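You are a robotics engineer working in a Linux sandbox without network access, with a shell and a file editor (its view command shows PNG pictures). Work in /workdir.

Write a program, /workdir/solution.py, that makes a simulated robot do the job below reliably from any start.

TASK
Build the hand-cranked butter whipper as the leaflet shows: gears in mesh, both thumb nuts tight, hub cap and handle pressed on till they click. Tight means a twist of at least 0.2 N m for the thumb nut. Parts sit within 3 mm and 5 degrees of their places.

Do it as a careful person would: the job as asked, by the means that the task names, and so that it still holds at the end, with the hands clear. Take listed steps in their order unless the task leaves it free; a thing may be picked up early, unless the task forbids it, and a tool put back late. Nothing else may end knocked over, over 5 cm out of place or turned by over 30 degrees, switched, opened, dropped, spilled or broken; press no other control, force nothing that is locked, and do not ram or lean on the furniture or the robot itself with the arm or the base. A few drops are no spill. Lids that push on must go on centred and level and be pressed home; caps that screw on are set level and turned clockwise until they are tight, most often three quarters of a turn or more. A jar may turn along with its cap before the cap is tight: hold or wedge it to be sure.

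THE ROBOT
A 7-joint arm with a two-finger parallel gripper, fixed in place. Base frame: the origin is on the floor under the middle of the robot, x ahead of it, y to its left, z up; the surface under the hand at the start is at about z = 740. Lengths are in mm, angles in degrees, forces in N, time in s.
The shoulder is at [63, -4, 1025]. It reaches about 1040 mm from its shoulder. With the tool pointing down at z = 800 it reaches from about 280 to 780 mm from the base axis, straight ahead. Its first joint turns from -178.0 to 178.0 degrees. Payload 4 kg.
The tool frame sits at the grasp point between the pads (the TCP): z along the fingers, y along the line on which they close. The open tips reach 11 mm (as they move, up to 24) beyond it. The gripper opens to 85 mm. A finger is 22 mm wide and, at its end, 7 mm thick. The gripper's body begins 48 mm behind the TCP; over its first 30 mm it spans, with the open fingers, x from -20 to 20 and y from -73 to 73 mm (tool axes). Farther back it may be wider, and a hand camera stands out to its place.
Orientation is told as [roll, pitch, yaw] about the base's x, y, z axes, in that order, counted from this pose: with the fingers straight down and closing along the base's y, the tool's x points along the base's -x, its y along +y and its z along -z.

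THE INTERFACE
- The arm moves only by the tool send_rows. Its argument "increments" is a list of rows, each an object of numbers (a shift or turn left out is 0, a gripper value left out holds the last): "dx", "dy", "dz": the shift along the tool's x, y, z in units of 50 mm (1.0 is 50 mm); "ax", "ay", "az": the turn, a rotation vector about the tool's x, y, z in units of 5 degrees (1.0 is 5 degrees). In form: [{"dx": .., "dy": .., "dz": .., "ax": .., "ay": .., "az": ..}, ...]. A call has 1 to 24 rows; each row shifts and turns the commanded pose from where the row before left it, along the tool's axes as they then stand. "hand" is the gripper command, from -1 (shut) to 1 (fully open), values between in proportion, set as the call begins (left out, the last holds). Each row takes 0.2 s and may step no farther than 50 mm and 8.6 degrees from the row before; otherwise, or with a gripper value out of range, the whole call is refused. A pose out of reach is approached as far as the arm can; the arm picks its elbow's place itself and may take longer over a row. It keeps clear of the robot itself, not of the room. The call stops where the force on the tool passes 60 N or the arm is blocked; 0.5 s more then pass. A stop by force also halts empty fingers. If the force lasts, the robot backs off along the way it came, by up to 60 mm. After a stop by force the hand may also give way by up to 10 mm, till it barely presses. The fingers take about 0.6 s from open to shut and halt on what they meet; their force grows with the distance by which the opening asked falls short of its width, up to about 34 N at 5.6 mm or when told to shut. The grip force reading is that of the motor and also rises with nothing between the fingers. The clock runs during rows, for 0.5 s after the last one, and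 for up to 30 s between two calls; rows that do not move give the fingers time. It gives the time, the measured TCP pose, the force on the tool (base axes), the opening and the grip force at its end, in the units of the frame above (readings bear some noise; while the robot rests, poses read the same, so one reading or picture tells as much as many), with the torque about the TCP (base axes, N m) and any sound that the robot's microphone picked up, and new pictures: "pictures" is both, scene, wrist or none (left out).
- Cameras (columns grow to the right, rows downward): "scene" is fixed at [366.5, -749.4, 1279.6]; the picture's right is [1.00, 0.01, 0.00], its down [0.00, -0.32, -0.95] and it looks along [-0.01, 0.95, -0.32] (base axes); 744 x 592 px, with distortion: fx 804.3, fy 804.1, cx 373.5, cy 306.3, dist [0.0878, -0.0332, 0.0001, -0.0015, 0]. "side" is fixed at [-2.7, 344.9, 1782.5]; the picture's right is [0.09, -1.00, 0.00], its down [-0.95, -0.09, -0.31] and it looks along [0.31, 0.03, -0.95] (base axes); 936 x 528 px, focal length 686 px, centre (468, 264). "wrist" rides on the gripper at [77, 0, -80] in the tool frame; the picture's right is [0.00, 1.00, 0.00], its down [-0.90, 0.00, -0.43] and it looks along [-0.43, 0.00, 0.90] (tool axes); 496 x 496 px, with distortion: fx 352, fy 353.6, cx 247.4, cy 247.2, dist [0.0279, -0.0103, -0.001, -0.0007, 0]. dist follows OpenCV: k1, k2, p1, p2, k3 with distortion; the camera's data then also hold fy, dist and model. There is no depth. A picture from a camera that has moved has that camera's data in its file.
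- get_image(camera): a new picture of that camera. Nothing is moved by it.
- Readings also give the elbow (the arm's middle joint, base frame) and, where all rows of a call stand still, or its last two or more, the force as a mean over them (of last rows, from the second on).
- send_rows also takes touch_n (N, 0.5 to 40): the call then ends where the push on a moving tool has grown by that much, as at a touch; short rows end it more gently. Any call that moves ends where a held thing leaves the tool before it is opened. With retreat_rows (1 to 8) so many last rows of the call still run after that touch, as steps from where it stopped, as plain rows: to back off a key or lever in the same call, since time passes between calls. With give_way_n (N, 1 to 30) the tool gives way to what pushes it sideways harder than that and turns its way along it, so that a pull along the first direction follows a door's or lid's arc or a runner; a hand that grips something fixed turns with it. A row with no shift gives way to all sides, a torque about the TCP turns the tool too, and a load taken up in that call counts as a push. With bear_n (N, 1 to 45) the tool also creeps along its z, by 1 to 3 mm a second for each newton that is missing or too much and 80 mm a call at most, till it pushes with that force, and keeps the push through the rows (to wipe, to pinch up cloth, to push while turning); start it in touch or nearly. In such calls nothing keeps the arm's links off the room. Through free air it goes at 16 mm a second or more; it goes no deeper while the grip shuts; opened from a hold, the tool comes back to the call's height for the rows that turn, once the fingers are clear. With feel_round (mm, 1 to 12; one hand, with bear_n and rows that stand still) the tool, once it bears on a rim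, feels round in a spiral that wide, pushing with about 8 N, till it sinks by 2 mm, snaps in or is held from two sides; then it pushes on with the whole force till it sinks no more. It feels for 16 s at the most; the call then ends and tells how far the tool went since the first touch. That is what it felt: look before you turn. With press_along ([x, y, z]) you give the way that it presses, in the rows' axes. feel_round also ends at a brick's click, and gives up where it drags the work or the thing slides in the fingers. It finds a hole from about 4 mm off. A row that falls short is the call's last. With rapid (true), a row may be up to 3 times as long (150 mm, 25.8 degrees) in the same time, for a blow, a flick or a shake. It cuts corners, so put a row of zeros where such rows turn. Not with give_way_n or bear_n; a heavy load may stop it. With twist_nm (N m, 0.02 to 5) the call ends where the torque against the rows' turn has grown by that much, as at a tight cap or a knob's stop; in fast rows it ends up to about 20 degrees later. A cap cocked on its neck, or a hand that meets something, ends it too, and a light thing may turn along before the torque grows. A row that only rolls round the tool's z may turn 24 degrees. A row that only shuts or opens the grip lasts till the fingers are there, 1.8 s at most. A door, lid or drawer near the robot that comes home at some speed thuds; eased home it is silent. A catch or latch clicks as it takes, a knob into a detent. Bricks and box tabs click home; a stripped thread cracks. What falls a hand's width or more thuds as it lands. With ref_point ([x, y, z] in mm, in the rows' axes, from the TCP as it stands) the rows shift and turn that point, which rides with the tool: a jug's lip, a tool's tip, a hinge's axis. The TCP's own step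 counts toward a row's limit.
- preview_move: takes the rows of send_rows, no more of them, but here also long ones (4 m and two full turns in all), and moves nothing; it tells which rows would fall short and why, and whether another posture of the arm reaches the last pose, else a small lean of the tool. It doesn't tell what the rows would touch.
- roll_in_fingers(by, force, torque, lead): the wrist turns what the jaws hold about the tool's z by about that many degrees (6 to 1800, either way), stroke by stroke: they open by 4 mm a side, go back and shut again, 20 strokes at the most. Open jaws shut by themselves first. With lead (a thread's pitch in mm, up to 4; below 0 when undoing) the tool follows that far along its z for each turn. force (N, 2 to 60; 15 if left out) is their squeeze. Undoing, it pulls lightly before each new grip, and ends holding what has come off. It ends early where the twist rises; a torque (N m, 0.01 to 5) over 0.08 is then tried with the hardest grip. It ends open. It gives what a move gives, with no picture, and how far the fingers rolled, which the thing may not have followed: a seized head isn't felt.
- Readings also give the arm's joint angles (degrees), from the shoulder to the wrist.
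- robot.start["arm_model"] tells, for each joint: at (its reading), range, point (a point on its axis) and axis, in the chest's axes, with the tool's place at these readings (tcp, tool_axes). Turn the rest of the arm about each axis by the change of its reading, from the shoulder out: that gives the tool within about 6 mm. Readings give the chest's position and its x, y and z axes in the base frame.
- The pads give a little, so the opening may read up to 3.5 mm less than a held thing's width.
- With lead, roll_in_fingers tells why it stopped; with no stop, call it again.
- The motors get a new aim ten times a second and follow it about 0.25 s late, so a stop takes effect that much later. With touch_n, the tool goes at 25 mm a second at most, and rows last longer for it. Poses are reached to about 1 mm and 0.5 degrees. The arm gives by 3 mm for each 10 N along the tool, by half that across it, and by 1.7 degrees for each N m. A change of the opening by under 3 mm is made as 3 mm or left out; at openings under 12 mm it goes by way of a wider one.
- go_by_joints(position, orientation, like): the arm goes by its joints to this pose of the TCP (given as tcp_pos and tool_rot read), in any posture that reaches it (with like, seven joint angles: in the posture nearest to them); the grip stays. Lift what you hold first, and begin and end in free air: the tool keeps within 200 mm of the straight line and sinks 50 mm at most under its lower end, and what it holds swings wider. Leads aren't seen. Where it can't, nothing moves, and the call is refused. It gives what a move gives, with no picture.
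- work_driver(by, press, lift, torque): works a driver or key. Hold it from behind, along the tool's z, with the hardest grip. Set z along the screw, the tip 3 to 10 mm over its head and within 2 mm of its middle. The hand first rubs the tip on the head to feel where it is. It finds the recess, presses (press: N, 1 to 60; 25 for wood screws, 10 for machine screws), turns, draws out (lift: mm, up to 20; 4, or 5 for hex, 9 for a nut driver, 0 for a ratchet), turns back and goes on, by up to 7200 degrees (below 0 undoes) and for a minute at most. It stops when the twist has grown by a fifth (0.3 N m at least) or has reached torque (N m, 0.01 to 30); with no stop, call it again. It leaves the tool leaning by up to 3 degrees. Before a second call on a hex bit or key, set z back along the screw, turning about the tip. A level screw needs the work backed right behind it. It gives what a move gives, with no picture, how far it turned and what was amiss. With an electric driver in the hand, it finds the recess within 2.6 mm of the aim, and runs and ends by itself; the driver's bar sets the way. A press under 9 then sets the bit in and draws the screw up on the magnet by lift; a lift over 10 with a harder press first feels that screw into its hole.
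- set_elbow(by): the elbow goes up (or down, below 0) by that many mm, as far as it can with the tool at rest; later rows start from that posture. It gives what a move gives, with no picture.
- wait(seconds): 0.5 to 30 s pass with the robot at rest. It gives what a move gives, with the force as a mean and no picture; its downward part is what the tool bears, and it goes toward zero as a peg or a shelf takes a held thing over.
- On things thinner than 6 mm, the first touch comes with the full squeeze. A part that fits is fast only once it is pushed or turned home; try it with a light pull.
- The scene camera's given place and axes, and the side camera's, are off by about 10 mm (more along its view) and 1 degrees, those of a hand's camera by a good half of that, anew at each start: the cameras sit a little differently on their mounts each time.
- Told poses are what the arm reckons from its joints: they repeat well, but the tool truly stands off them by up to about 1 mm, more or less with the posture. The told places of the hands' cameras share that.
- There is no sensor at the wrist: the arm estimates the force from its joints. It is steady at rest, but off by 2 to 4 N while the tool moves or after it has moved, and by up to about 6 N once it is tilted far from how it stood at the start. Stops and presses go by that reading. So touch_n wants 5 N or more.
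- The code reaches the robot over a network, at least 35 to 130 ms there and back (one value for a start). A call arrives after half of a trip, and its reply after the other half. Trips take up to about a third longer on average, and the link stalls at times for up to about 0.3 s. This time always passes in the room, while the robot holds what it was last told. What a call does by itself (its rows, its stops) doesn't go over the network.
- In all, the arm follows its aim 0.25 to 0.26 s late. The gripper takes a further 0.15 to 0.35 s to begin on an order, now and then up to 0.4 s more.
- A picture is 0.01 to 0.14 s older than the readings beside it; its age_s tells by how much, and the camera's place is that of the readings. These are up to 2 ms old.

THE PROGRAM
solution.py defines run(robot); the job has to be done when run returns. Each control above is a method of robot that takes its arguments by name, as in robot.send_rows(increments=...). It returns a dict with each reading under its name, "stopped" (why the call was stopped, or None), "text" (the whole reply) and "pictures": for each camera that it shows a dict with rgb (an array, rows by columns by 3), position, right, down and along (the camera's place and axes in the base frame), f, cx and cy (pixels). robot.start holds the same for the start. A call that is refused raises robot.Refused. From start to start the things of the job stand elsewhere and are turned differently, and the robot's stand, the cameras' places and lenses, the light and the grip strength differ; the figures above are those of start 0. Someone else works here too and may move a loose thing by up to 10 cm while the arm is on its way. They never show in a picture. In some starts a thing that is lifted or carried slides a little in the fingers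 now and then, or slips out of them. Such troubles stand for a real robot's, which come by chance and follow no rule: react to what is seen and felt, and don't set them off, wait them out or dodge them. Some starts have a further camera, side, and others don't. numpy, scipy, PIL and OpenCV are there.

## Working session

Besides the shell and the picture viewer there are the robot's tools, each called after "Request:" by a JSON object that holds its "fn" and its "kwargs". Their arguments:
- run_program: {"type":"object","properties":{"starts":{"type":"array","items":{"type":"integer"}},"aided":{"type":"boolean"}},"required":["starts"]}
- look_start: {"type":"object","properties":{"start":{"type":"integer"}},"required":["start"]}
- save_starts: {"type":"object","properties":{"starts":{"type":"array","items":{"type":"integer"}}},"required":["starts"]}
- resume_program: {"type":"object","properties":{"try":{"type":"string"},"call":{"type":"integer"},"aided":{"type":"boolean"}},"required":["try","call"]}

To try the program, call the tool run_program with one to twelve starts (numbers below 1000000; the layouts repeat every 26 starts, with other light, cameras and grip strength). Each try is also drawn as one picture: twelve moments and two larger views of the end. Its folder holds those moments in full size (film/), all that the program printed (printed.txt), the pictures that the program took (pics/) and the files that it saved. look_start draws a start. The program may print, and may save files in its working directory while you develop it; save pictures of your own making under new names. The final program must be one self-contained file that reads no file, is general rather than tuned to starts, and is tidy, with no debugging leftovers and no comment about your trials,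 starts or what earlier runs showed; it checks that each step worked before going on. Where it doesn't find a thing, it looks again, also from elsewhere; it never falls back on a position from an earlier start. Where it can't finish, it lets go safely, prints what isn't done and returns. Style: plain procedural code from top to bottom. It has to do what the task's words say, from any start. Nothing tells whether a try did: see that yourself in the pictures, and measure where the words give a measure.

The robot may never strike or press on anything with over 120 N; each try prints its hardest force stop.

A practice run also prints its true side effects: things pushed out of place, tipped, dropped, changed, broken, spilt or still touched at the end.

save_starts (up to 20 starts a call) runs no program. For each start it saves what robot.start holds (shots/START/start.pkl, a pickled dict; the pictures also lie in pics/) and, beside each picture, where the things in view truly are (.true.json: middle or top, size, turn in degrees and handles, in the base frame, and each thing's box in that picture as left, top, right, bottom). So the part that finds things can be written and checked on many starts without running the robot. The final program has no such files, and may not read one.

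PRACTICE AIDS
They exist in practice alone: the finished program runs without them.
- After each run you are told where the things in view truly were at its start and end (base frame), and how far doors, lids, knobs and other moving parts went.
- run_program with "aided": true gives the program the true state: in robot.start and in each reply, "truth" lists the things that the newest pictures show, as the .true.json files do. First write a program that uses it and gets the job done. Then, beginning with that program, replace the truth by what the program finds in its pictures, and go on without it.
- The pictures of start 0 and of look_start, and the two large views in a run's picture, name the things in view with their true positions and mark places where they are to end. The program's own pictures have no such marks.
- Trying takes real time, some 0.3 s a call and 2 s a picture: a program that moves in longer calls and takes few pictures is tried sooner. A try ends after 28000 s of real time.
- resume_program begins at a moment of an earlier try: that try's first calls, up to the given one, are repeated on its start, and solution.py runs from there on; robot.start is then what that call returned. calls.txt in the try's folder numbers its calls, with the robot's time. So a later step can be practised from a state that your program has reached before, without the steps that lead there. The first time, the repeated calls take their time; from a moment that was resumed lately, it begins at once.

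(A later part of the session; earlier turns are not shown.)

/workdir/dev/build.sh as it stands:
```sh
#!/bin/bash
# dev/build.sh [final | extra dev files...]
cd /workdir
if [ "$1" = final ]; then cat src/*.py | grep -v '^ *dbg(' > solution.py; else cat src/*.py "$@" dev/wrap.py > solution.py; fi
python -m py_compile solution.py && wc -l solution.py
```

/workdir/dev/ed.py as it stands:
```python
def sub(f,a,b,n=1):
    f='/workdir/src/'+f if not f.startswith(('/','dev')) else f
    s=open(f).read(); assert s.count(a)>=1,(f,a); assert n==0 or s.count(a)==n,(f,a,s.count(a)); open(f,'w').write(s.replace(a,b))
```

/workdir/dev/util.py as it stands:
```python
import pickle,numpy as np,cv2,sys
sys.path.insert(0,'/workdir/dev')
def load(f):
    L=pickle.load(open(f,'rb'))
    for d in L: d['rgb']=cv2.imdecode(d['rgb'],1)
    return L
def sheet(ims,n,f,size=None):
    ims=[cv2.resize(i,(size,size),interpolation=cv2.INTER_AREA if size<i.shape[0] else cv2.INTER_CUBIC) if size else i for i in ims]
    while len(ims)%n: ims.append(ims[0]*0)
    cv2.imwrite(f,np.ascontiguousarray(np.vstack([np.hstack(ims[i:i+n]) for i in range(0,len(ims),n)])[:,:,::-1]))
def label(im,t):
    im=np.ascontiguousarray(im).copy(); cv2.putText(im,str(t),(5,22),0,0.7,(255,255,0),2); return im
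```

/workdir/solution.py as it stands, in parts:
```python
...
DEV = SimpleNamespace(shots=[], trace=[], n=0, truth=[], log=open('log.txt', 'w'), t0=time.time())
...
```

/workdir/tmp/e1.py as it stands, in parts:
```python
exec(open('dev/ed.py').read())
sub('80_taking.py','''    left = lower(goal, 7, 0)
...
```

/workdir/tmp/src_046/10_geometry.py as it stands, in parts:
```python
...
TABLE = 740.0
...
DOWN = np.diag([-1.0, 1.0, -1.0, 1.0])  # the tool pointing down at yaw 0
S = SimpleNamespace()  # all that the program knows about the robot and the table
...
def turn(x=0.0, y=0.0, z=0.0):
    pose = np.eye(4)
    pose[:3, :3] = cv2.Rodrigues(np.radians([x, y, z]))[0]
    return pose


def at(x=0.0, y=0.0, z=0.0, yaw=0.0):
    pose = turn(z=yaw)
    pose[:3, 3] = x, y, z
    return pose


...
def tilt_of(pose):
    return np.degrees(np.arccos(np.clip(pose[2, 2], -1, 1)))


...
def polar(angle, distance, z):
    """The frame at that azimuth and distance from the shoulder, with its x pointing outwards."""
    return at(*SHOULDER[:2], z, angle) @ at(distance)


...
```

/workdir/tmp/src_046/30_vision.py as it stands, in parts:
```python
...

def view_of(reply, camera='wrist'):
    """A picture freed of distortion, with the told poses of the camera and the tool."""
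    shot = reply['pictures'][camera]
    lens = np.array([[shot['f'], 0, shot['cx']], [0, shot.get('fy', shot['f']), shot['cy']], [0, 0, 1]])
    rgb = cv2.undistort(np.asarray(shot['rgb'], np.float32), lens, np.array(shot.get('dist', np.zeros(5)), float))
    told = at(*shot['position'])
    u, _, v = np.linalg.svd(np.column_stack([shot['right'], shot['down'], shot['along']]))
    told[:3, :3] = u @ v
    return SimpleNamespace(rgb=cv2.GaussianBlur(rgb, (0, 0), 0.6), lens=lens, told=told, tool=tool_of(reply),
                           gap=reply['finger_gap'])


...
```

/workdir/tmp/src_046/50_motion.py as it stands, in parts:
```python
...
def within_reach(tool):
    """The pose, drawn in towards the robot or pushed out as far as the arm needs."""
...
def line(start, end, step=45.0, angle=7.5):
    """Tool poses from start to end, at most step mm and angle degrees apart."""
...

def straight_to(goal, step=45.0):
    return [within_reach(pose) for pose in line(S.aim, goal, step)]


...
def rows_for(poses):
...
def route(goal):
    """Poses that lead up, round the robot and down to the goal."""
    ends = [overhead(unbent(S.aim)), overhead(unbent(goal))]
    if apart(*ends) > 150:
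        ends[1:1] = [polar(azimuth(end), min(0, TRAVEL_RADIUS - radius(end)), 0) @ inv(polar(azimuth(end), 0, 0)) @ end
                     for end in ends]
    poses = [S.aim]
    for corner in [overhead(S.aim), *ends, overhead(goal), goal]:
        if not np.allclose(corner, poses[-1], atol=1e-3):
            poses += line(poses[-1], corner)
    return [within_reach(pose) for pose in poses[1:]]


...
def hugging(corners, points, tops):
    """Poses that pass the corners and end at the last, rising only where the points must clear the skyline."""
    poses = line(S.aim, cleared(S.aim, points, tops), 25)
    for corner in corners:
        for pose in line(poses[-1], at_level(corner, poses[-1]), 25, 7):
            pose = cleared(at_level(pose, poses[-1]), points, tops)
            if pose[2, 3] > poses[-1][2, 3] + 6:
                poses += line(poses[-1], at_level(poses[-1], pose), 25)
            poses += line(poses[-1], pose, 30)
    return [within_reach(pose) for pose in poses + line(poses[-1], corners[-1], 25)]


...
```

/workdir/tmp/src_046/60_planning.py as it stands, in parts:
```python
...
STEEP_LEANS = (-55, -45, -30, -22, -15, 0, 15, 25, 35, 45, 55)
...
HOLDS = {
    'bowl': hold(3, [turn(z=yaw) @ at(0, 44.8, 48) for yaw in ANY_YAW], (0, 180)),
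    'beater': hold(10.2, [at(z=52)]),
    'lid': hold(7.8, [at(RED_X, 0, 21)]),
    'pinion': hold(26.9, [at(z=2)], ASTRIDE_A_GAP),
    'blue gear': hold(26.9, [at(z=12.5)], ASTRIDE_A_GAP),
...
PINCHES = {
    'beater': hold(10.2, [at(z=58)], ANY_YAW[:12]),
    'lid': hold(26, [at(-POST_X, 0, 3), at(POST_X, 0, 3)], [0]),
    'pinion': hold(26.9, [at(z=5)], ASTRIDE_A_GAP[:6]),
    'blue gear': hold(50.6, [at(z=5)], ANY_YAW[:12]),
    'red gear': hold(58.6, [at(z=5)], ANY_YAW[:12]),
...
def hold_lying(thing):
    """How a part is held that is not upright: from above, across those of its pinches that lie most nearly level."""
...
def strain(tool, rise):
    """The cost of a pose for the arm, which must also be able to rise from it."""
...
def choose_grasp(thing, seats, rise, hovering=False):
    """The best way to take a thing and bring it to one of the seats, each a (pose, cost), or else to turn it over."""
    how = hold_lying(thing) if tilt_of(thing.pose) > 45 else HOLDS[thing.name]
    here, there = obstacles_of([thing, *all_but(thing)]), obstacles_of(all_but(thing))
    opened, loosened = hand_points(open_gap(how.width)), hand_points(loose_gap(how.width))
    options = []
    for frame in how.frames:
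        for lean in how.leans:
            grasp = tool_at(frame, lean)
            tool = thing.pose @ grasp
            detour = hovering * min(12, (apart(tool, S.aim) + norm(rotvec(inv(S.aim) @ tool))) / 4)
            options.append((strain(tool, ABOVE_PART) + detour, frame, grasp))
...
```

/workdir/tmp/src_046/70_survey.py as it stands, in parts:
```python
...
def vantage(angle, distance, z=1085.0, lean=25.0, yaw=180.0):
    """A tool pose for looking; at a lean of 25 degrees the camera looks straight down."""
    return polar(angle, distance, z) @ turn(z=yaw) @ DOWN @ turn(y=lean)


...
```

```bash
cd /workdir; for s in 234 235 236 237 238 239 240 241; do f=runs/046_start$s/log.txt; echo "== $s heard: $(grep heard $f | awk '{$1="";$2="";print}' | tr '\n' ';' | cut -c1-150)"; grep -E "nut down|TROUBLE|STOPPED|REACH|detour|found again|missing|slid\?" $f | cut -c1-150; echo "  retries: $(grep -E 'lowered [1-9]' $f | wc -l)  squeeze: $(grep '  stroke ' $f | grep -v plan | tail -1 | awk '{print $(NF-2)}')"; done
```

```text
== 234 heard:   snap;  snap;
20 survey, missing []
63   slid? 0.74 0.75 [ 0.3  0.2 -0.4] [-0.1  0.3 -0.1]
75   slid? 0.74 0.74 [ 0.1  0.  -0.2] [-0.1 -0.  -0. ]
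110   slid? 0.73 0.74 [ 0.7  0.  -0.8] [-0.   0.2  0. ]
123   slid? 0.57 0.57 [ 0.1  0.1 -0.3] [-0.1 -0.2  0. ]
237   nut down 2 2240 [-0.1 -0.2 -0.8]
344   nut down 2 2246 [0.1 0.1 0.1]
  retries: 6  squeeze: 27.8
== 235 heard:   snap;  snap;
20 survey, missing []
21 TROUBLE bowl it is no longer where it was
27 found again bowl [137.7 568.4 740. ] tilt 0.0 from [ 87.1 518.5 739.4]
112   slid? 0.69 0.69 [-0.2  0.   0.4] [ 0.1 -1.  -0. ]
223   nut down 2 2220 [0.1 0.1 0.6]
230    STOPPED stopped in row 12: the held thing left the tool; the commanded pose is now the measured one
230 TROUBLE nut it slipped out of the fingers
236 found again nut [324.7 384.5 739.9] tilt 0.0 from [327.7 403.1 785.3]
331   nut down 2 2223 [-0.2 -0.1  0.9]
339   slid? 0.43 0.8 [-0.2 -0.1 -0.2] [-0.5 -7.9  2.9]
  retries: 0  squeeze: 28.4
== 236 heard:   snap;  snap;
19 survey, missing []
59   slid? 0.75 0.75 [0. 0. 0.] [-0.   0.2  0.1]
196   nut down 2 2221 [-0.1 -0.1  0.2]
271   nut down 2 2220 [0.  0.2 0.1]
290   slid? 0.49 0.55 [ 1.1 -0.  -1.5] [ 0.  -7.3 -0. ]
312   slid? 0.57 0.6 [-0.4 -0.   0.1] [-0.   0.6  0. ]
  retries: 1  squeeze: 43.0
== 237 heard:   snap;  snap;
19 survey, missing []
25   slid? 0.26 0.39 [-0.1  0.7 -2. ] [0.3 0.  0. ]
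60   slid? 0.61 0.62 [ 1.  0. -1.] [-0. -0. -0.]
92   slid? 0.71 0.73 [ 0.9  0.7 -1. ] [ 0.2 -0.9  0. ]
199   nut down 2 2224 [ 0.2 -0.1  0.5]
206   slid? 0.67 0.68 [ 0.2  0.  -0.2] [0.3 0.2 0. ]
274   nut down 2 2220 [-0.1  0.1  0.3]
  retries: 3  squeeze: 37.4
== 238 heard:   snap;  snap;
19 survey, missing []
25   slid? 0.29 0.59 [-1.1 -0.6 -1.4] [-0.3 -0.2  0. ]
59   slid? 0.73 0.73 [ 0.1 -0.6  0. ] [ 0.1 -0.4  0.1]
93   slid? 0.74 0.75 [ 0.6 -0.6 -0.8] [-0.  -0.8 -0. ]
115   slid? 0.62 0.62 [ 0.2 -0.7 -0.4] [-0.3 -0.2 -0. ]
252   nut down 2 2407 [-0.2 -0.2  0. ]
260   slid? 0.56 0.62 [ 0.2 -0.1 -0. ] [ 0.1 -2.5 -0. ]
368   nut down 2 2233 [-0.1  0.1  0.5]
375   slid? 0.68 0.69 [ 0.7 -0.5 -0.5] [ 0.2 -0.5 -1. ]
  retries: 0  squeeze: 25.9
== 239 heard:   snap;  snap;
20 survey, missing []
32 TROUBLE beater it is no longer where it was
38 found again beater [116.  545.1 739.9] tilt 0.0 from [207.3 579.9 739.9]
100   slid? 0.64 0.64 [ 0.3  0.2 -0.3] [-0.1 -1.6 -0. ]
122   slid? 0.6 0.6 [ 0.1  0.2 -0.3] [-0.1 -0.2 -0. ]
208   nut down 2 2230 [ 0.  -0.  -0.1]
291   nut down 2 2218 [0.1 0.3 0.4]
310   slid? 0.48 0.49 [0.2 0.2 0.2] [-0.   0.9 -0. ]
328   slid? 0.69 0.73 [ 0.6 -0.  -0.4] [-0.   4.4 -0. ]
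  retries: 0  squeeze: 45.2
== 240 heard:   snap;  snap;
19 survey, missing []
25   slid? 0.31 0.5 [-1.3 -0.2 -1.4] [-0.2  0.1 -0. ]
268   nut down 2 2633 [ 0.  -0.1  0.3]
387   nut down 2 2227 [-0.1  0.2  1. ]
393   slid? 0.6 0.6 [ 0.6  0.1 -0.5] [-0.2 -0.1 -0. ]
429   slid? 0.56 0.59 [-0.5  0.   0.5] [-0.   9.1 -0. ]
  retries: 11  squeeze: 28.0
== 241 heard:   snap;  snap;
20 survey, missing []
26   slid? 0.4 0.41 [-0.6  0.1 -1.7] [ 0.4 -0.1  0. ]
254   nut down 2 2229 [0.  0.2 0.6]
255 TROUBLE nut it is no longer where it was
261 found again nut [615.3 326.  740.1] tilt 0.0 from [672.1 355.8 739.8]
377   nut down 2 2246 [ 0.  -0.2  0. ]
385   slid? 0.79 0.79 [ 0.3  0.  -0.3] [0.2 0.  0. ]
  retries: 12  squeeze: 25.9
```

View /workdir/runs/046_start235/film.png

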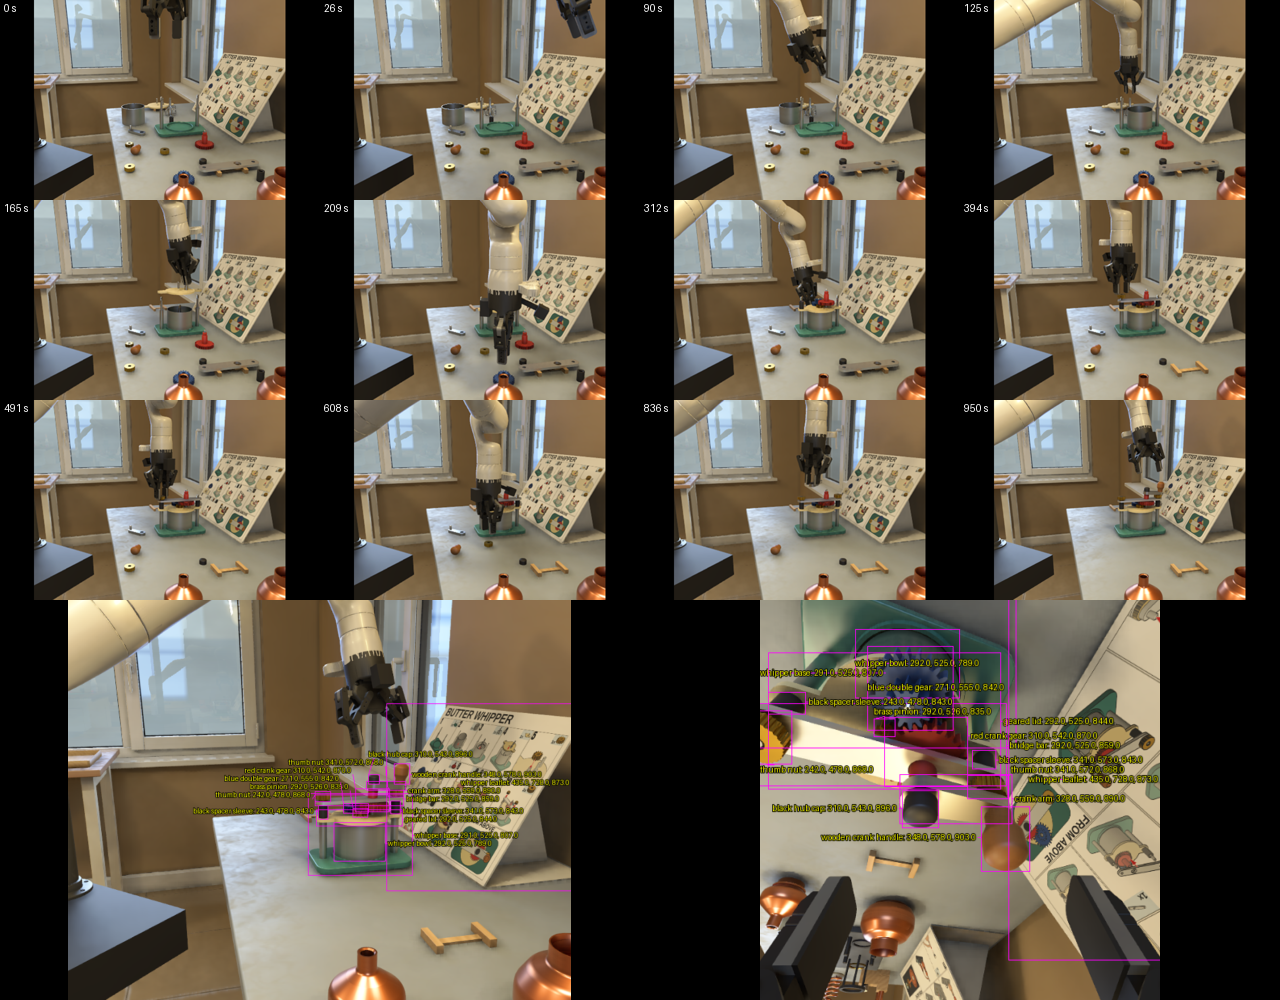

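```bash
cd /workdir && for s in 234 237 240 241; do echo "== $s"; awk '/==== STEP/{step=$0; buf=""; shown=0} {buf=buf"\n"$0} /lowered 1 /{flag=1} /seated/{ if(flag){print buf; flag=0}; buf=""}' runs/046_start$s/log.txt | cut -c1-140; done
```

```text
== 234

42 ==== STEP 2 lid clock 136.4
42 lid plan 18.15 [167.6 777.1 844. ] lean 16.09 rolls 16.5 -143.41
43   confirm lid 29 0.84 [0.3 0.7 0.5] 0.05
46   around 30 left -1.41 0.79 [-0.1 -0.3 -0.3] [ 0.6 -0.3 -0.7]
48   grip 31 0.81 [ 0.   0.4 -0.1] [-0.3 -0.2 -0.4] gap 7.7
50   grip 32 0.77 [ 0. -0. -0.] [ 0.1  0.  -0. ] gap 7.7
50   whipper 0.45 [-0. -0.] 0.0 free 0.46 [-0.5  0. ] 0.45
50   off [ 0.5  0.4 63.8] [-0.2  0.1  0.2]
51   lowered 0 left 47.62 [ 0.  -0.6] [0.0, 0.4, -1.1]
52   grip 33 0.77 [ 0. -0.  0.] [ 0.  -0.3 -0.2] gap 7.7
52   whipper 0.43 [-0.  0.] -0.0 free 0.44 [-0.6  0.3] 0.45
52   off [ 0.5  0.6 55.6] [ 0.   0.2 -0.1]
53   lowered 1 left 0.27 [-0.  -0.5] [-1.4, -1.8, 3.1]
57   whipper 34 0.59 [ 0.2 -0.3  0. ] -0.32
57   seated 0.86 [0.5 0.5 0.7] -0.05

102 ==== STEP 7 sleeve clock 296.5
102 sleeve plan 6.13 [472.3 201.1 821.4] lean 8.0 rolls -8.96 -6.7
103   confirm sleeve 55 0.85 [ 0.2 -0.1 -0.2] 0.0
106   around 56 left -0.33 0.75 [-0.3  0.2 -0.2] [-0.1  0.4  0. ]
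108   grip 57 0.84 [ 0.2  0.2 -0.1] [ 0.  -0.9 -0. ] gap 16.6
110   slid? 0.73 0.74 [ 0.7  0.  -0.8] [-0.   0.2  0. ]
110   grip 58 0.73 [ 0.1  0.  -0. ] [-0.  -0.1  0. ] gap 16.6
110   whipper 0.74 [-0.2  0. ] -0.02 free 0.76 [-0.3  0. ] -0.01
110   off [ 1.8  0.5 57.1] [ 0.1  0.1 -0.5]
111   lowered 0 left 41.24 [-0.1  0.3] [1.0, -0.3, 1.2]
112   grip 59 0.7 [ 0.  0. -0.] [-0.  -0.1 -0. ] gap 16.6
112   whipper 0.74 [-0.2  0. ] -0.01 free 0.76 [-0.2  0. ] 0.04
112   off [ 0.3  0.1 49.6] [-0.   0.2  0. ]
113   lowered 1 left -0.3 [0.4 0.1] [0.9, -1.9, 3.4]
116   whipper 60 0.79 [0.3 0.1 0. ] 0.03
116   seated 0.8 [ 0.7  0.2 -0.8] 0.0

376 ==== STEP 13 handle clock 922.1
376 handle plan 43.94 [496.6 490.3 820.3] lean 26.42 rolls 32.04 -78.96
377   confirm handle 89 0.75 [-0.1 -0.1  0. ] -0.53
380   around 90 left 0.51 0.7 [ 0.   0.3 -0.1] [0.5 0.1 0.9]
382   grip 91 0.67 [0.9 0.2 0.2] [ 0.  -1.   0.1] gap 25.3
384   grip 92 0.83 [-0.  0.  0.] [0. 0. 0.] gap 25.3
384   whipper 0.54 [ 0.1 -0.1] 0.01 free 0.6 [ 0.4 -0.2] -0.05
384   off [-0.6  0.1 27.4] [0.1 0.1 0.1]
385   lowered 0 left 9.37 [-0.6 -1.4] [-1.5, -2.5, -4.2]
387   lowered 1 left 9.67 [-0.6 -0.9] [-1.1, -3.0, -4.4]
389   lowered 2 left 9.57 [-0.6 -0.8] [-2.2, -1.3, -4.6]
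391   lowered 3 left 10.07 [-0.2 -1. ] [-0.9, -2.8, -3.0]
393   lowered 4 left -1.23 [ 0.2 -0.7] [-2.8, -2.8, -0.2]
396   whipper 93 0.71 [-0.   0.4  0. ] -0.14
396   seated 0.47 [-0.5  0.   0.5] 0.0
== 237

86 ==== STEP 6 sleeve clock 244.6
86 sleeve plan 5.07 [357.8 266.1 819.7] lean 0.0 rolls -11.77 8.55
87   confirm sleeve 49 0.79 [ 0.1 -0.3 -0.3] 0.0
90   around 50 left 0.34 0.82 [-0.2 -0.3 -0.2] [-0.1  0.4  0.2]
92   slid? 0.71 0.73 [ 0.9  0.7 -1. ] [ 0.2 -0.9  0. ]
92   grip 51 0.71 [ 0.2  0.8 -0.1] [ 0.1 -1.1 -0. ] gap 16.8
93   grip 52 0.84 [ 0.1  0.  -0.1] [ 0.1 -0.1 -0. ] gap 16.8
93   whipper 0.6 [-0.2 -0.2] 0.03 free 0.67 [-0.4 -0.4] 0.04
93   off [ 0.2 -0.  58.2] [-0.1  0.   0. ]
94   lowered 0 left 41.23 [-0.  0.] [2.7, 0.6, 0.6]
95   grip 53 0.86 [ 0.1 -0.  -0.1] [0.1 0.  0. ] gap 16.8
95   whipper 0.66 [-0.1  0. ] 0.02 free 0.67 [-0.2  0.1] -0.02
95   off [ 0.1 -0.6 49.2] [-0.1 -0.1  0. ]
96   lowered 1 left -0.85 [ 0.1 -0.2] [1.4, -0.3, 4.5]
99   whipper 54 0.7 [0.1 0.1 0. ] -0.06
99   seated 0.87 [-0.2  0.4 -0.9] 0.0

99 ==== STEP 7 sleeve clock 279.6
99 sleeve plan 8.5 [395.5 317.6 821.2] lean 8.0 rolls -18.24 -76.32
100   confirm sleeve 55 0.76 [ 0.2 -0.3 -0.3] 0.0
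103   around 56 left -0.14 0.74 [ 0.1 -0.  -0.2] [-0.1 -0.1 -0.2]
105   grip 57 0.67 [ 0.1  0.8 -0.1] [ 0.1 -1.2 -0. ] gap 16.8
106   grip 58 0.67 [ 0.  -0.1 -0.1] [0.  0.1 0. ] gap 16.8
106   whipper 0.46 [-0.  -0.1] -0.01 free 0.49 [-0.1 -0.4] -0.06
106   off [-0.4  0.4 57.5] [-0.1 -0.1 -0.1]
107   lowered 0 left 42.81 [-0.1  0.7] [1.8, 0.5, 2.5]
108   grip 59 0.64 [ 0.1 -0.  -0.1] [ 0.  -0.1  0. ] gap 16.8
108   whipper 0.41 [-0.  -0.1] -0.01 free 0.48 [-0.2 -0.5] 0.0
108   off [ 0.1  0.  48.6] [-0.1  0.  -0.1]
109   lowered 1 left -0.14 [-0.6  0.1] [0.4, -0.6, 1.7]
112   whipper 60 0.69 [ 0.2 -0.1  0. ] 0.02
112   seated 0.71 [ 0.4  0.3 -0.5] 0.0

274 ==== STEP 11 crank clock 699.2
274 crank plan 13.45 [185.8 444.8 812. ] lean 8.0 rolls -65.17 -67.62
275   confirm crank 78 0.49 [-0.2 -0.3  0.1] -0.1
278   around 79 left -0.47 0.64 [ 0.1 -0.1 -0. ] [ 1.2 -2.6 -0.1]
280   grip 80 0.73 [-0.4  0.7 -0.1] [ 0.2 -0.4  3. ] gap 28.1
281   grip 81 0.78 [-0.   0.   0.1] [0.  0.1 0.1] gap 28.1
281   whipper 0.52 [ 0.  -0.2] -0.02 free 0.58 [ 0.1 -0.5] 0.06
281   off [ 1.1 -0.3 33.2] [ 0.  -0.2  0.3]
282   lowered 0 left 6.97 [-0.3 -0.4] [1.6, 0.2, 1.0]
284   lowered 1 left 0.27 [-0.1 -0.3] [2.0, -0.3, 3.9]
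288   whipper 82 0.55 [-0.1 -0.2  0. ] -0.01
288   seated 0.77 [ 0.1 -0.3  1.1] 0.04
== 240

97 ==== STEP 7 sleeve clock 272.9
97 sleeve plan 7.52 [532.2 466.4 819.8] lean 0.0 rolls -14.65 78.05
98   confirm sleeve 54 0.85 [-0.3  0.4 -0.2] 0.0
101   around 55 left -0.23 0.86 [-0.2 -0.3 -0.1] [ 0.  -0.6  0.4]
103   grip 56 0.83 [ 0.2  0.  -0. ] [ 0.1 -0.8 -0. ] gap 16.8
105   grip 57 0.86 [ 0. -0. -0.] [ 0.1 -0.   0. ] gap 16.8
105   whipper 0.67 [-0.2  0.2] 0.02 free 0.7 [-0.3  0.2] -0.02
105   off [ 0.9 -0.4 58.2] [ 0.1 -0.1  0. ]
106   lowered 0 left 42.06 [-1.   0.2] [-2.5, 0.3, 1.6]
107   grip 58 0.85 [ 0.  0. -0.] [ 0.   0.1 -0. ] gap 16.8
107   whipper 0.7 [-0.   0.1] 0.01 free 0.71 [-0.2  0.2] -0.05
107   off [ 0.6 -0.3 50. ] [-0.1  0.2 -0. ]
108   lowered 1 left 42.34 [-0.3 -0.1] [-1.9, -1.6, 1.4]
110   lowered 2 left 43.24 [-0.6 -0.9] [0.8, -0.6, 0.5]
112   lowered 3 left 41.84 [-1.1 -0.4] [-2.2, -3.3, 0.2]
114   lowered 4 left -0.46 [-0.6  0.6] [-0.1, 0.4, 1.9]
117   whipper 59 0.74 [-0.2  0.1  0. ] -0.05
117   seated 0.7 [-0.1  0.9 -1.1] 0.0

117 ==== STEP 8 bar clock 316.5
117 bar plan 10.89 [648.2 358.8 823.3] lean 8.31 rolls 27.82 -118.24
118   confirm bar 60 0.79 [-0.5  0.6  0.5] 0.01
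121   around 61 left -0.74 0.72 [-0.  -0.1 -0.3] [ 0.2 -0.4 -0.1]
123   grip 62 0.65 [-0.1  0.1 -0. ] [ 0.  -0.3  0.1] gap 28.0
125   grip 63 0.69 [0.1 0.  0. ] [ 0.  0. -0.] gap 28.0
125   whipper 0.68 [0.1 0. ] 0.0 free 0.69 [0.2 0. ] 0.09
125   off [ 0.4  0.1 54.7] [ 0.1 -0.1 -0.2]
126   lowered 0 left 2.01 [-1.  0.] [-4.3, -1.9, 0.2]
128   lowered 1 left 0.31 [-0.6  0.1] [-3.8, -2.3, -0.2]
131   whipper 64 0.74 [ 0.1 -0.1  0. ] 0.01
131   seated 0.67 [-0.7  1.3  1.6] 0.1

131 ==== STEP 9 nut clock 351.2
131 nut plan 5.74 [394.4 353.6 811.6] lean 0.0 rolls -1.6 5.52
132   way up 0.81 0.42 0.03
132   confirm nut 65 0.81 [-0.   0.2  0.2] 0.0
135   around 66 left -0.26 0.71 [-0.1  0.2  0.1] [-0.4 -0.5  0.1]
137   grip 67 0.77 [0.2 0.  0.1] [ 0.2 -0.3  0. ] gap 26.9
138   grip 68 0.76 [-0.  0.  0.] [ 0.1 -0.  -0. ] gap 26.9
138   whipper 0.7 [0. 0.] -0.0 free 0.7 [0.  0.1] -0.03
138   off [ 0.3 -0.4 18.4] [-0.2 -0.1 -0.2]
139   lowered 0 left 5.01 [ 0.4 -0. ] [-2.0, -2.6, 0.0]
140   grip 69 0.75 [0.3 0.1 0.1] [-0. -0. -0.] gap 26.9
140   whipper 0.66 [-0.  -0.1] -0.0 free 0.68 [-0.  -0.2] -0.01
140   off [ 0.5 -0.4 10.2] [-0.2 -0.1 -0.2]
141   lowered 1 left -0.15 [-1.8  1.3] [-3.1, 0.4, 1.4]
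144   whipper 70 0.73 [-0.   0.2  0. ] -0.01
144   seated 0.74 [-0.8  0.9  1.6] 0.0

268 ==== STEP 10 nut clock 635.5
268 nut plan 6.04 [488.3 276.2 811.6] lean 0.0 rolls -2.81 17.95
269   way up 0.79 0.39 0.0
269   confirm nut 72 0.79 [0.2 0.3 0.3] 0.0
272   around 73 left -0.18 0.69 [-0.1  0.1  0.1] [ 0.1 -0.1 -0. ]
274   grip 74 0.76 [0.1 0.1 0. ] [-0.1 -0.2  0. ] gap 26.3
275   grip 75 0.79 [-0. -0.  0.] [-0. -0.  0.] gap 26.3
275   whipper 0.54 [ 0. -0.] 0.0 free 0.54 [ 0.1 -0. ] 0.06
275   off [ 0.4 -0.1 29.8] [ 0.  -0.2 -0.1]
276   lowered 0 left 5.01 [ 0.5 -0.4] [-1.9, -0.6, -0.1]
277   grip 76 0.79 [0.1 0.  0.1] [-0.  -0.1 -0. ] gap 26.3
277   whipper 0.55 [-0.1 -0. ] 0.01 free 0.55 [-0.1 -0. ] 0.05
277   off [ 0.6 -0.5 10. ] [-0.1 -0.1 -0.2]
278   lowered 1 left 5.0 [ 0.4 -0.1] [-1.1, -2.9, 0.2]
280   lowered 2 left 4.9 [ 0.2 -0.1] [-1.4, -1.5, 0.8]
282   lowered 3 left 5.0 [ 0.5 -0.1] [-2.5, -0.2, 2.1]
284   lowered 4 left 0.1 [-0.4  1.6] [-2.7, 0.2, 1.0]
287   whipper 77 0.65 [ 0.1 -0.4  0. ] 0.05
287   seated 0.81 [-0.1  1.3  1. ] 0.0

387 ==== STEP 11 crank clock 877.5
387 crank plan 9.98 [441.7 162.  811. ] lean 0.0 rolls -29.14 70.71
388   confirm crank 79 0.53 [0.2 0.1 0. ] -0.05
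391   around 80 left 0.12 0.72 [ 0.3 -0.1  0. ] [-0.4 -0.   0.5]
393   slid? 0.6 0.6 [ 0.6  0.1 -0.5] [-0.2 -0.1 -0. ]
393   grip 81 0.6 [ 0.2  0.1 -0.1] [-0.1  0.2 -0. ] gap 28.0
395   grip 82 0.67 [ 0.   0.  -0.1] [-0.  -0.1 -0. ] gap 28.0
395   whipper 0.55 [-0.2 -0.1] 0.03 free 0.59 [-0.5 -0.1] -0.01
395   off [ 0.7  0.  31.8] [-0.4  0.1 -0.3]
396   lowered 0 left 7.7 [0.1 0.1] [-2.6, -1.1, -0.3]
398   lowered 1 left 0.8 [-0.2 -0.1] [-1.5, -2.2, 3.3]
402   whipper 83 0.5 [ 0.  -0.3  0. ] -0.48
402   seated 0.83 [ 0.6 -0.   1.1] -0.48
== 241

108 ==== STEP 8 bar clock 300.1
108 bar plan 5.02 [578.5 375.7 822.9] lean 7.81 rolls 11.99 20.12
109   confirm bar 59 0.82 [-0.3 -0.2  0. ] -0.04
112   around 60 left -0.71 0.76 [0.1 0.6 0.6] [-0.2  0.7 -0.8]
114   grip 61 0.73 [-0.  -0.  -0.1] [-0.2 -0.1  0. ] gap 28.0
115   grip 62 0.66 [-0.  -0.   0.1] [-0.1  0.   0. ] gap 28.0
115   whipper 0.5 [-0.  -0.2] 0.03 free 0.71 [-0.  -0.8] 0.1
115   off [ 0.6  1.  54.9] [-0.1 -0.  -0.1]
116   lowered 0 left 16.44 [-0.1  0.4] [-2.2, -0.7, -1.2]
118   lowered 1 left 4.24 [-0.3  0.5] [-1.9, 0.2, -1.5]
120   lowered 2 left 3.74 [-0.3  0.6] [-2.6, -0.7, 0.6]
122   lowered 3 left 3.04 [-0.7  0.3] [-3.5, -3.1, -0.1]
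124   lowered 4 left 2.84 [0.1 0.7] [-1.3, -1.6, 0.7]
126   lowered 5 left 3.04 [-0.8  0.6] [-2.8, -0.1, 0.2]
128   lowered 6 left 2.84 [-0.  -0.1] [-2.6, -1.9, 1.8]
130   lowered 7 left 3.04 [0.2 1.1] [-1.7, 0.2, 1.4]
132   lowered 8 left 2.94 [-1.   0.1] [-4.3, -1.1, 1.1]
134   lowered 9 left 2.94 [ 0.4 -0.2] [-2.3, 0.5, 1.2]
136   lowered 10 left 3.04 [-0.7  1.1] [-3.8, 0.6, 1.2]
138   lowered 11 left 2.84 [-0.7 -0.4] [-3.8, -1.8, 1.0]
140   lowered 12 left -0.46 [0.5 1.1] [-1.8, -1.0, 3.8]
143   whipper 63 0.68 [-0.4  0.   0. ] -0.18
143   seated 0.83 [0.5 0.9 0.7] 0.25
```

```bash
cd /workdir && grep -l "Stopped\|Traceback" runs/0[2-4]*/printed.txt | while read f; do echo "$f: $(grep -h 'Stopped\|Error' $f | cut -c1-110)"; done; cat > tmp/q3.py <<'E'
exec(open('/workdir/dev/lab.py').read())
rng=np.random.default_rng(0); worst=[]
def rnd():
    k=rng.integers(3)
    if k==0: return vantage(rng.uniform(-30,81),rng.uniform(350,585),rng.choice([1050,1085,1113,1022]))
    if k==1: return vantage(rng.uniform(20,70),rng.uniform(450,660),TABLE+225,rng.choice([0,25]),180+rng.choice([0,-115,115,40]))
    for _ in range(100):
        p=polar(rng.uniform(-20,90),rng.uniform(330,860),rng.uniform(800,900))@turn(z=rng.uniform(0,360))@DOWN@turn(y=rng.choice(STEEP_LEANS))
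        if strain(p,0)<250: return p
    return rnd()
for i in range(1500):
    S.aim=within_reach(rnd()); g=rnd(); P=route(g)
    if not P: continue
    R=np.array([list(r.values()) for r in rows_for(P)])
    worst.append((norm(R[:,:3],axis=1).max()*50,norm(R[:,3:],axis=1).max()*5))
w=np.array(worst); print(w.max(0),(w[:,0]>50).mean(),(w[:,1]>8.6).mean(), np.sort(w[:,0])[-10:])
E
python tmp/q3.py
```

```text
runs/025_start0/printed.txt: Stopped (it is no longer where it was). Not done: bowl, beater, lid, pinion, blue gear, red gear, sleeve, slee
runs/026_start0/printed.txt: Stopped (it does not go on). Not done: lid, pinion, blue gear, red gear, sleeve, sleeve, bar, nut, nut, crank,
runs/029_start0/printed.txt:     raise RuntimeError('done')
RuntimeError: done
runs/030_start63/printed.txt: Stopped (no way with the crank). Not done: crank, cap, handle
runs/030_start64/printed.txt: Stopped (no way with the handle). Not done: handle
runs/030_start73/printed.txt: Stopped (no way with the crank). Not done: crank, cap, handle
runs/030_start74/printed.txt: Stopped (no way with the handle). Not done: handle
runs/030_start76/printed.txt: Stopped (no way with the crank). Not done: crank, cap, handle
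runs/030_start77/printed.txt: Stopped (no way with the blue gear). Not done: blue gear, red gear, sleeve, sleeve, bar, nut, nut, crank, cap,
runs/031_start90/printed.txt: Stopped (no way with the handle). Not done: handle
runs/038_start151/printed.txt: Stopped (the sleeve is nowhere to be seen). Not done: sleeve, sleeve, bar
runs/038_start152/printed.txt: Stopped (the crank is nowhere to be seen). Not done: crank, cap, handle
runs/038_start153/printed.txt: Stopped (the lid is nowhere to be seen). Not done: lid, pinion, blue gear
runs/038_start154/printed.txt: Stopped (the nut is nowhere to be seen). Not done: nut
runs/038_start155/printed.txt: Stopped (the bowl is nowhere to be seen). Not done: bowl, beater, lid
runs/038_start156/printed.txt: Stopped (the blue gear is nowhere to be seen). Not done: blue gear, red gear
runs/038_start157/printed.txt: Stopped (the beater is nowhere to be seen). Not done: beater, lid, pinion
runs/039_start154/printed.txt: Stopped (no way with the nut). Not done: nut
runs/041_start232/printed.txt: Stopped (the whipper is nowhere to be seen). Not done: bowl, beater, lid, pinion, blue gear, red gear, sleeve,
runs/041_start233/printed.txt: Stopped (no way with the beater). Not done: beater, lid, pinion, blue gear, red gear, sleeve, sleeve, bar, nut
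runs/042_start301/printed.txt: Stopped (no way with the lid). Not done: lid, pinion
runs/042_start304/printed.txt: Stopped (the sleeve is nowhere to be seen). Not done: sleeve, bar
runs/042_start306/printed.txt: Stopped (the crank is nowhere to be seen). Not done: crank, cap, handle
runs/042_start309/printed.txt: Stopped (no way with the bar). Not done: bar, nut, nut
runs/042_start311/printed.txt: Stopped (no way with the nut). Not done: nut, crank
runs/043_start312/printed.txt: Stopped (the red gear is nowhere to be seen). Not done: red gear, sleeve, sleeve, bar, nut, nut, crank, cap, h
runs/043_start315/printed.txt: Stopped (the bowl is nowhere to be seen). Not done: bowl, beater, lid, pinion, blue gear, red gear, sleeve, sl
runs/043_start316/printed.txt: Stopped (no way with the pinion). Not done: pinion, blue gear, red gear, sleeve, sleeve, bar, nut, nut, crank,
runs/043_start317/printed.txt: Stopped (no way with the pinion). Not done: pinion, blue gear, red gear, sleeve, sleeve, bar, nut, nut, crank,
runs/043_start318/printed.txt: Stopped (the blue gear is nowhere to be seen). Not done: blue gear, red gear, sleeve, sleeve, bar, nut, nut, c
runs/044_start322/printed.txt: Stopped (the whipper is nowhere to be seen). Not done: bowl, beater, lid, pinion, blue gear, red gear, sleeve,
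runs/044_start325/printed.txt: Stopped (the bowl is nowhere to be seen). Not done: bowl, beater, lid, pinion, blue gear, red gear, sleeve, sl
runs/045_start332/printed.txt: Stopped (the beater is nowhere to be seen). Not done: beater, lid, pinion, blue gear, red gear, sleeve, sleeve
[58.48  7.5 ] 0.005333333333333333 0.0 [49.66 49.96 50.44 50.76 50.89 51.39 51.71 51.94 52.74 58.48]
```

```bash
cd /workdir && dev/build.sh final && awk 'length>120 {print FILENAME": "FNR}' solution.py; cat > tmp/unused.py <<'E'
import ast,re,collections
src=open('/workdir/solution.py').read(); tree=ast.parse(src)
loads=collections.Counter(n.id for n in ast.walk(tree) if isinstance(n,ast.Name) and isinstance(n.ctx,ast.Load))
for n in tree.body:
    names=[n.name] if isinstance(n,(ast.FunctionDef,ast.ClassDef)) else [t.id for x in getattr(n,'targets',[]) for t in ast.walk(x) if isinstance(t,ast.Name)] if isinstance(n,ast.Assign) else [a.asname or a.name for a in n.names] if isinstance(n,(ast.Import,ast.ImportFrom)) else []
    for k in names:
        if not loads[k] and k!='run': print('unused global',k)
for f in tree.body:
    if isinstance(f,ast.FunctionDef):
        st={n.id for n in ast.walk(f) if isinstance(n,ast.Name) and isinstance(n.ctx,ast.Store)}|{a.arg for a in f.args.args}
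        ld={n.id for n in ast.walk(f) if isinstance(n,ast.Name) and isinstance(n.ctx,ast.Load)}
        u=st-ld-{'_'}
        if u: print(f.name,u)
attrs=collections.defaultdict(set)
for n in ast.walk(tree):
    if isinstance(n,ast.Attribute): attrs[n.attr].add(type(n.ctx).__name__)
print('stored only',[a for a,c in attrs.items() if c=={'Store'}])
# default parameters never passed
calls=collections.defaultdict(list)
for n in ast.walk(tree):
    if isinstance(n,ast.Call) and isinstance(n.func,ast.Name): calls[n.func.id].append(n)
for f in tree.body:
    if isinstance(f,ast.FunctionDef):
        args=[a.arg for a in f.args.args]
        for i,a in enumerate(args):
            if i>=len(args)-len(f.args.defaults):
                if not any(len(c.args)>i or any(isinstance(x,ast.Starred) for x in c.args) or a in [k.arg for k in c.keywords] for c in calls[f.name]): print('never passed',f.name,a)
print(re.findall(r'.*(?:dbg|DEV|truth|index).*',src))
E
python tmp/unused.py
```

```text
1846 solution.py
stored only []
never passed view_of camera
[]
```

```bash
cd /workdir && cat > tmp/e2.py <<'E'
exec(open('dev/ed.py').read())
sub('50_motion.py','''def straight_to(goal, step=45.0):
    return [within_reach(pose) for pose in line(S.aim, goal, step)]
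''','''def reachable(poses):
    """The poses, each brought within reach, with one more halfway wherever that makes a step too long for a row."""
    steps = [S.aim]
    for pose in map(within_reach, poses):
        shift = (pose - steps[-1])[:3, 3]
        if norm(shift) > 49:
            steps.append(at(*-shift / 2) @ pose)
        steps.append(pose)
    return steps[1:]


def straight_to(goal, step=45.0):
    return reachable(line(S.aim, goal, step))
''')
sub('50_motion.py','''    return [within_reach(pose) for pose in poses[1:]]
''','''    return reachable(poses[1:])
''')
sub('50_motion.py','''    return [within_reach(pose) for pose in poses + line(poses[-1], corners[-1], 25)]
''','''    return reachable(poses + line(poses[-1], corners[-1], 25))
''')
sub('30_vision.py','''def view_of(reply, camera='wrist'):
    """A picture freed of distortion, with the told poses of the camera and the tool."""
    shot = reply['pictures'][camera]
''','''def view_of(reply):
    """The wrist camera's picture freed of distortion, with the told poses of the camera and the tool."""
    shot = reply['pictures']['wrist']
''')
sub('60_planning.py','''    how = hold_lying(thing) if tilt_of(thing.pose) > 45 else HOLDS[thing.name]
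''','''    how = hold_lying(thing) if thing.name in PINCHES and tilt_of(thing.pose) > 45 else HOLDS[thing.name]
''')
E
python tmp/e2.py && python tmp/q3.py && cat tmp/p1.py | head -50
```

```text
[48.53  7.5 ] 0.0 0.0 [45.63 45.83 46.08 46.67 46.8  46.9  47.1  47.52 47.86 48.53]
exec(open('/workdir/dev/lab.py').read())
sys.path.insert(0,'/workdir/tmp'); from tr import truth
LOG=[]
def dbg(*a): LOG.append(a)
def audit(poses,name):
    rows=rows_for(poses); t=''
    st=max(50*norm([r['dx'],r['dy'],r['dz']]) for r in rows); an=max(5*norm([r['ax'],r['ay'],r['az']]) for r in rows)
    if st>49 or an>8.5: t+=f' ROW{st:.0f}/{an:.1f}'
    pts=hand_points(S.held.gap if S.held else 40)
    if S.held: pts=np.vstack([pts,apply(S.held.grip,SHAPES[S.held.name].skin[::10])])
    tree=obstacles_of([x for x in S.things if x is not S.held]); c=[tree.query(apply(p,pts),distance_upper_bound=30)[0].min() for p in poses]
    A=[arm_for(p) for p in poses]
    if min(c[:-3] or [99])<6: t+=f' clear{min(c[:-3]):.0f}'
    if max(abs(a.roll) for a in A)>172: t+=' roll%.0f'%max(abs(a.roll) for a in A)
    if max(a.bend for a in A)>115: t+=' bend%.0f'%max(a.bend for a in A)
    if min(a.stretch for a in A)<270 or max(a.stretch for a in A)>731: t+=' stretch'
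    if len(poses)>70: t+=f' n{len(poses)}'
    return f' <{name}{t}>' if t else ''
def move(p,rise):
    th=p.thing; above=raised(th.pose@p.grasp,ABOVE_PART); t=audit(route(above),th.name+' go')
    S.aim=raised(th.pose@p.grasp,35); S.held=th; th.grip=inv(p.grasp); th.gap=p.width
    P=carrying(raised(p.seat@p.grasp,rise)); t+=audit(P,th.name); H.append((len(P),np.mean([(q@th.grip)[2,3]-TABLE for q in P]),max((q@th.grip)[2,3]-TABLE for q in P)))
    S.held=None; S.aim=vantage(azimuth(S.base.pose), radius(S.base.pose) - 30, TABLE + 225); th.pose=p.seat; S.aim=within_reach(S.aim)
    return t
for s in map(int,sys.argv[1:]):
    T=[(NAMES[t['name']],true_pose(t)) for t in truth(s) if t['name'] in NAMES]; H=[]
    S.things=[SimpleNamespace(name=n,pose=p@at(0,-90,2) if n=='leaflet' else p,built=n=='base',lost=False) for n,p in T]; S.held=None
    S.base=built('base'); S.foreign=cKDTree([[0,0,0]]); S.aim=vantage(0,400); txt=''; t0=time.time(); S.free_table=np.ones(MAP_SIZE[::-1],bool)
    for st in STEPS:
        P=[choose_grasp(t,seats(st),st.rise) for t in S.things if t.name==st.name and not t.built]
        if not P:
            txt+=f' {st.name}:none'; S.things.append(SimpleNamespace(name=st.name,pose=seats(st)[0][0],built=True)); continue
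        p=min(P,key=lambda p:p.cost)
        if p.cost>150:
            t1=time.time(); d=choose_grasp(p.thing,stopovers(p),25); txt+=f' [{st.name} {p.cost:.0f} detour {d.cost:.0f} tilt{tilt_of(d.seat):.0f} {time.time()-t1:.0f}s]'
            txt+=move(d,25); p=choose_grasp(p.thing,seats(st),st.rise)
        if p.cost>70: txt+=f" [{st.name} {p.cost:.0f}]"
        if st.name=='handle' or max(abs(arm_for(q@p.grasp).twist) for q in (p.thing.pose,p.seat))>80: txt+=' {'+st.name+f' {p.cost:.0f} '+' -> '.join('l%.0f t%.0f b%.0f r%.0f'%(180-tilt_of(q@p.grasp),a.twist,a.bend,a.roll) for q in (p.thing.pose,p.seat) for a in [arm_for(q@p.grasp)])+'}'
        txt+=move(p,st.rise); p.thing.built=True
        if st.name=='lid' and abs(wrap(yaw_of(p.seat)-yaw_of(S.base.pose)))>90: S.base.pose=S.base.pose@turn(z=180)
        if st.name=='nut': p.thing.pose=raised(p.seat,-7.3)
    print(s%26,txt,np.mean(H,0).round(),flush=True)
```

```bash
cd /workdir && python tmp/p1.py 8 13 16 20 && dev/build.sh final && awk 'length>120 {print FILENAME": "FNR}' solution.py; python tmp/unused.py; rm -rf tmp/src_047; cp -r src tmp/src_047; cp solution.py tmp/final_047.py
```

```text
8  {handle 39 l33 t-27 b65 r3 -> l60 t69 b68 r66} [ 21.  98. 147.]
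13  {handle 41 l38 t165 b32 r-12 -> l55 t58 b71 r-42} [ 24.  97. 147.]
16  {handle 36 l47 t-55 b61 r54 -> l45 t-72 b38 r-42} [ 22. 100. 147.]
20  {handle 36 l47 t46 b65 r-51 -> l45 t72 b40 r45} [ 22.  97. 148.]
1857 solution.py
stored only []
[]
```

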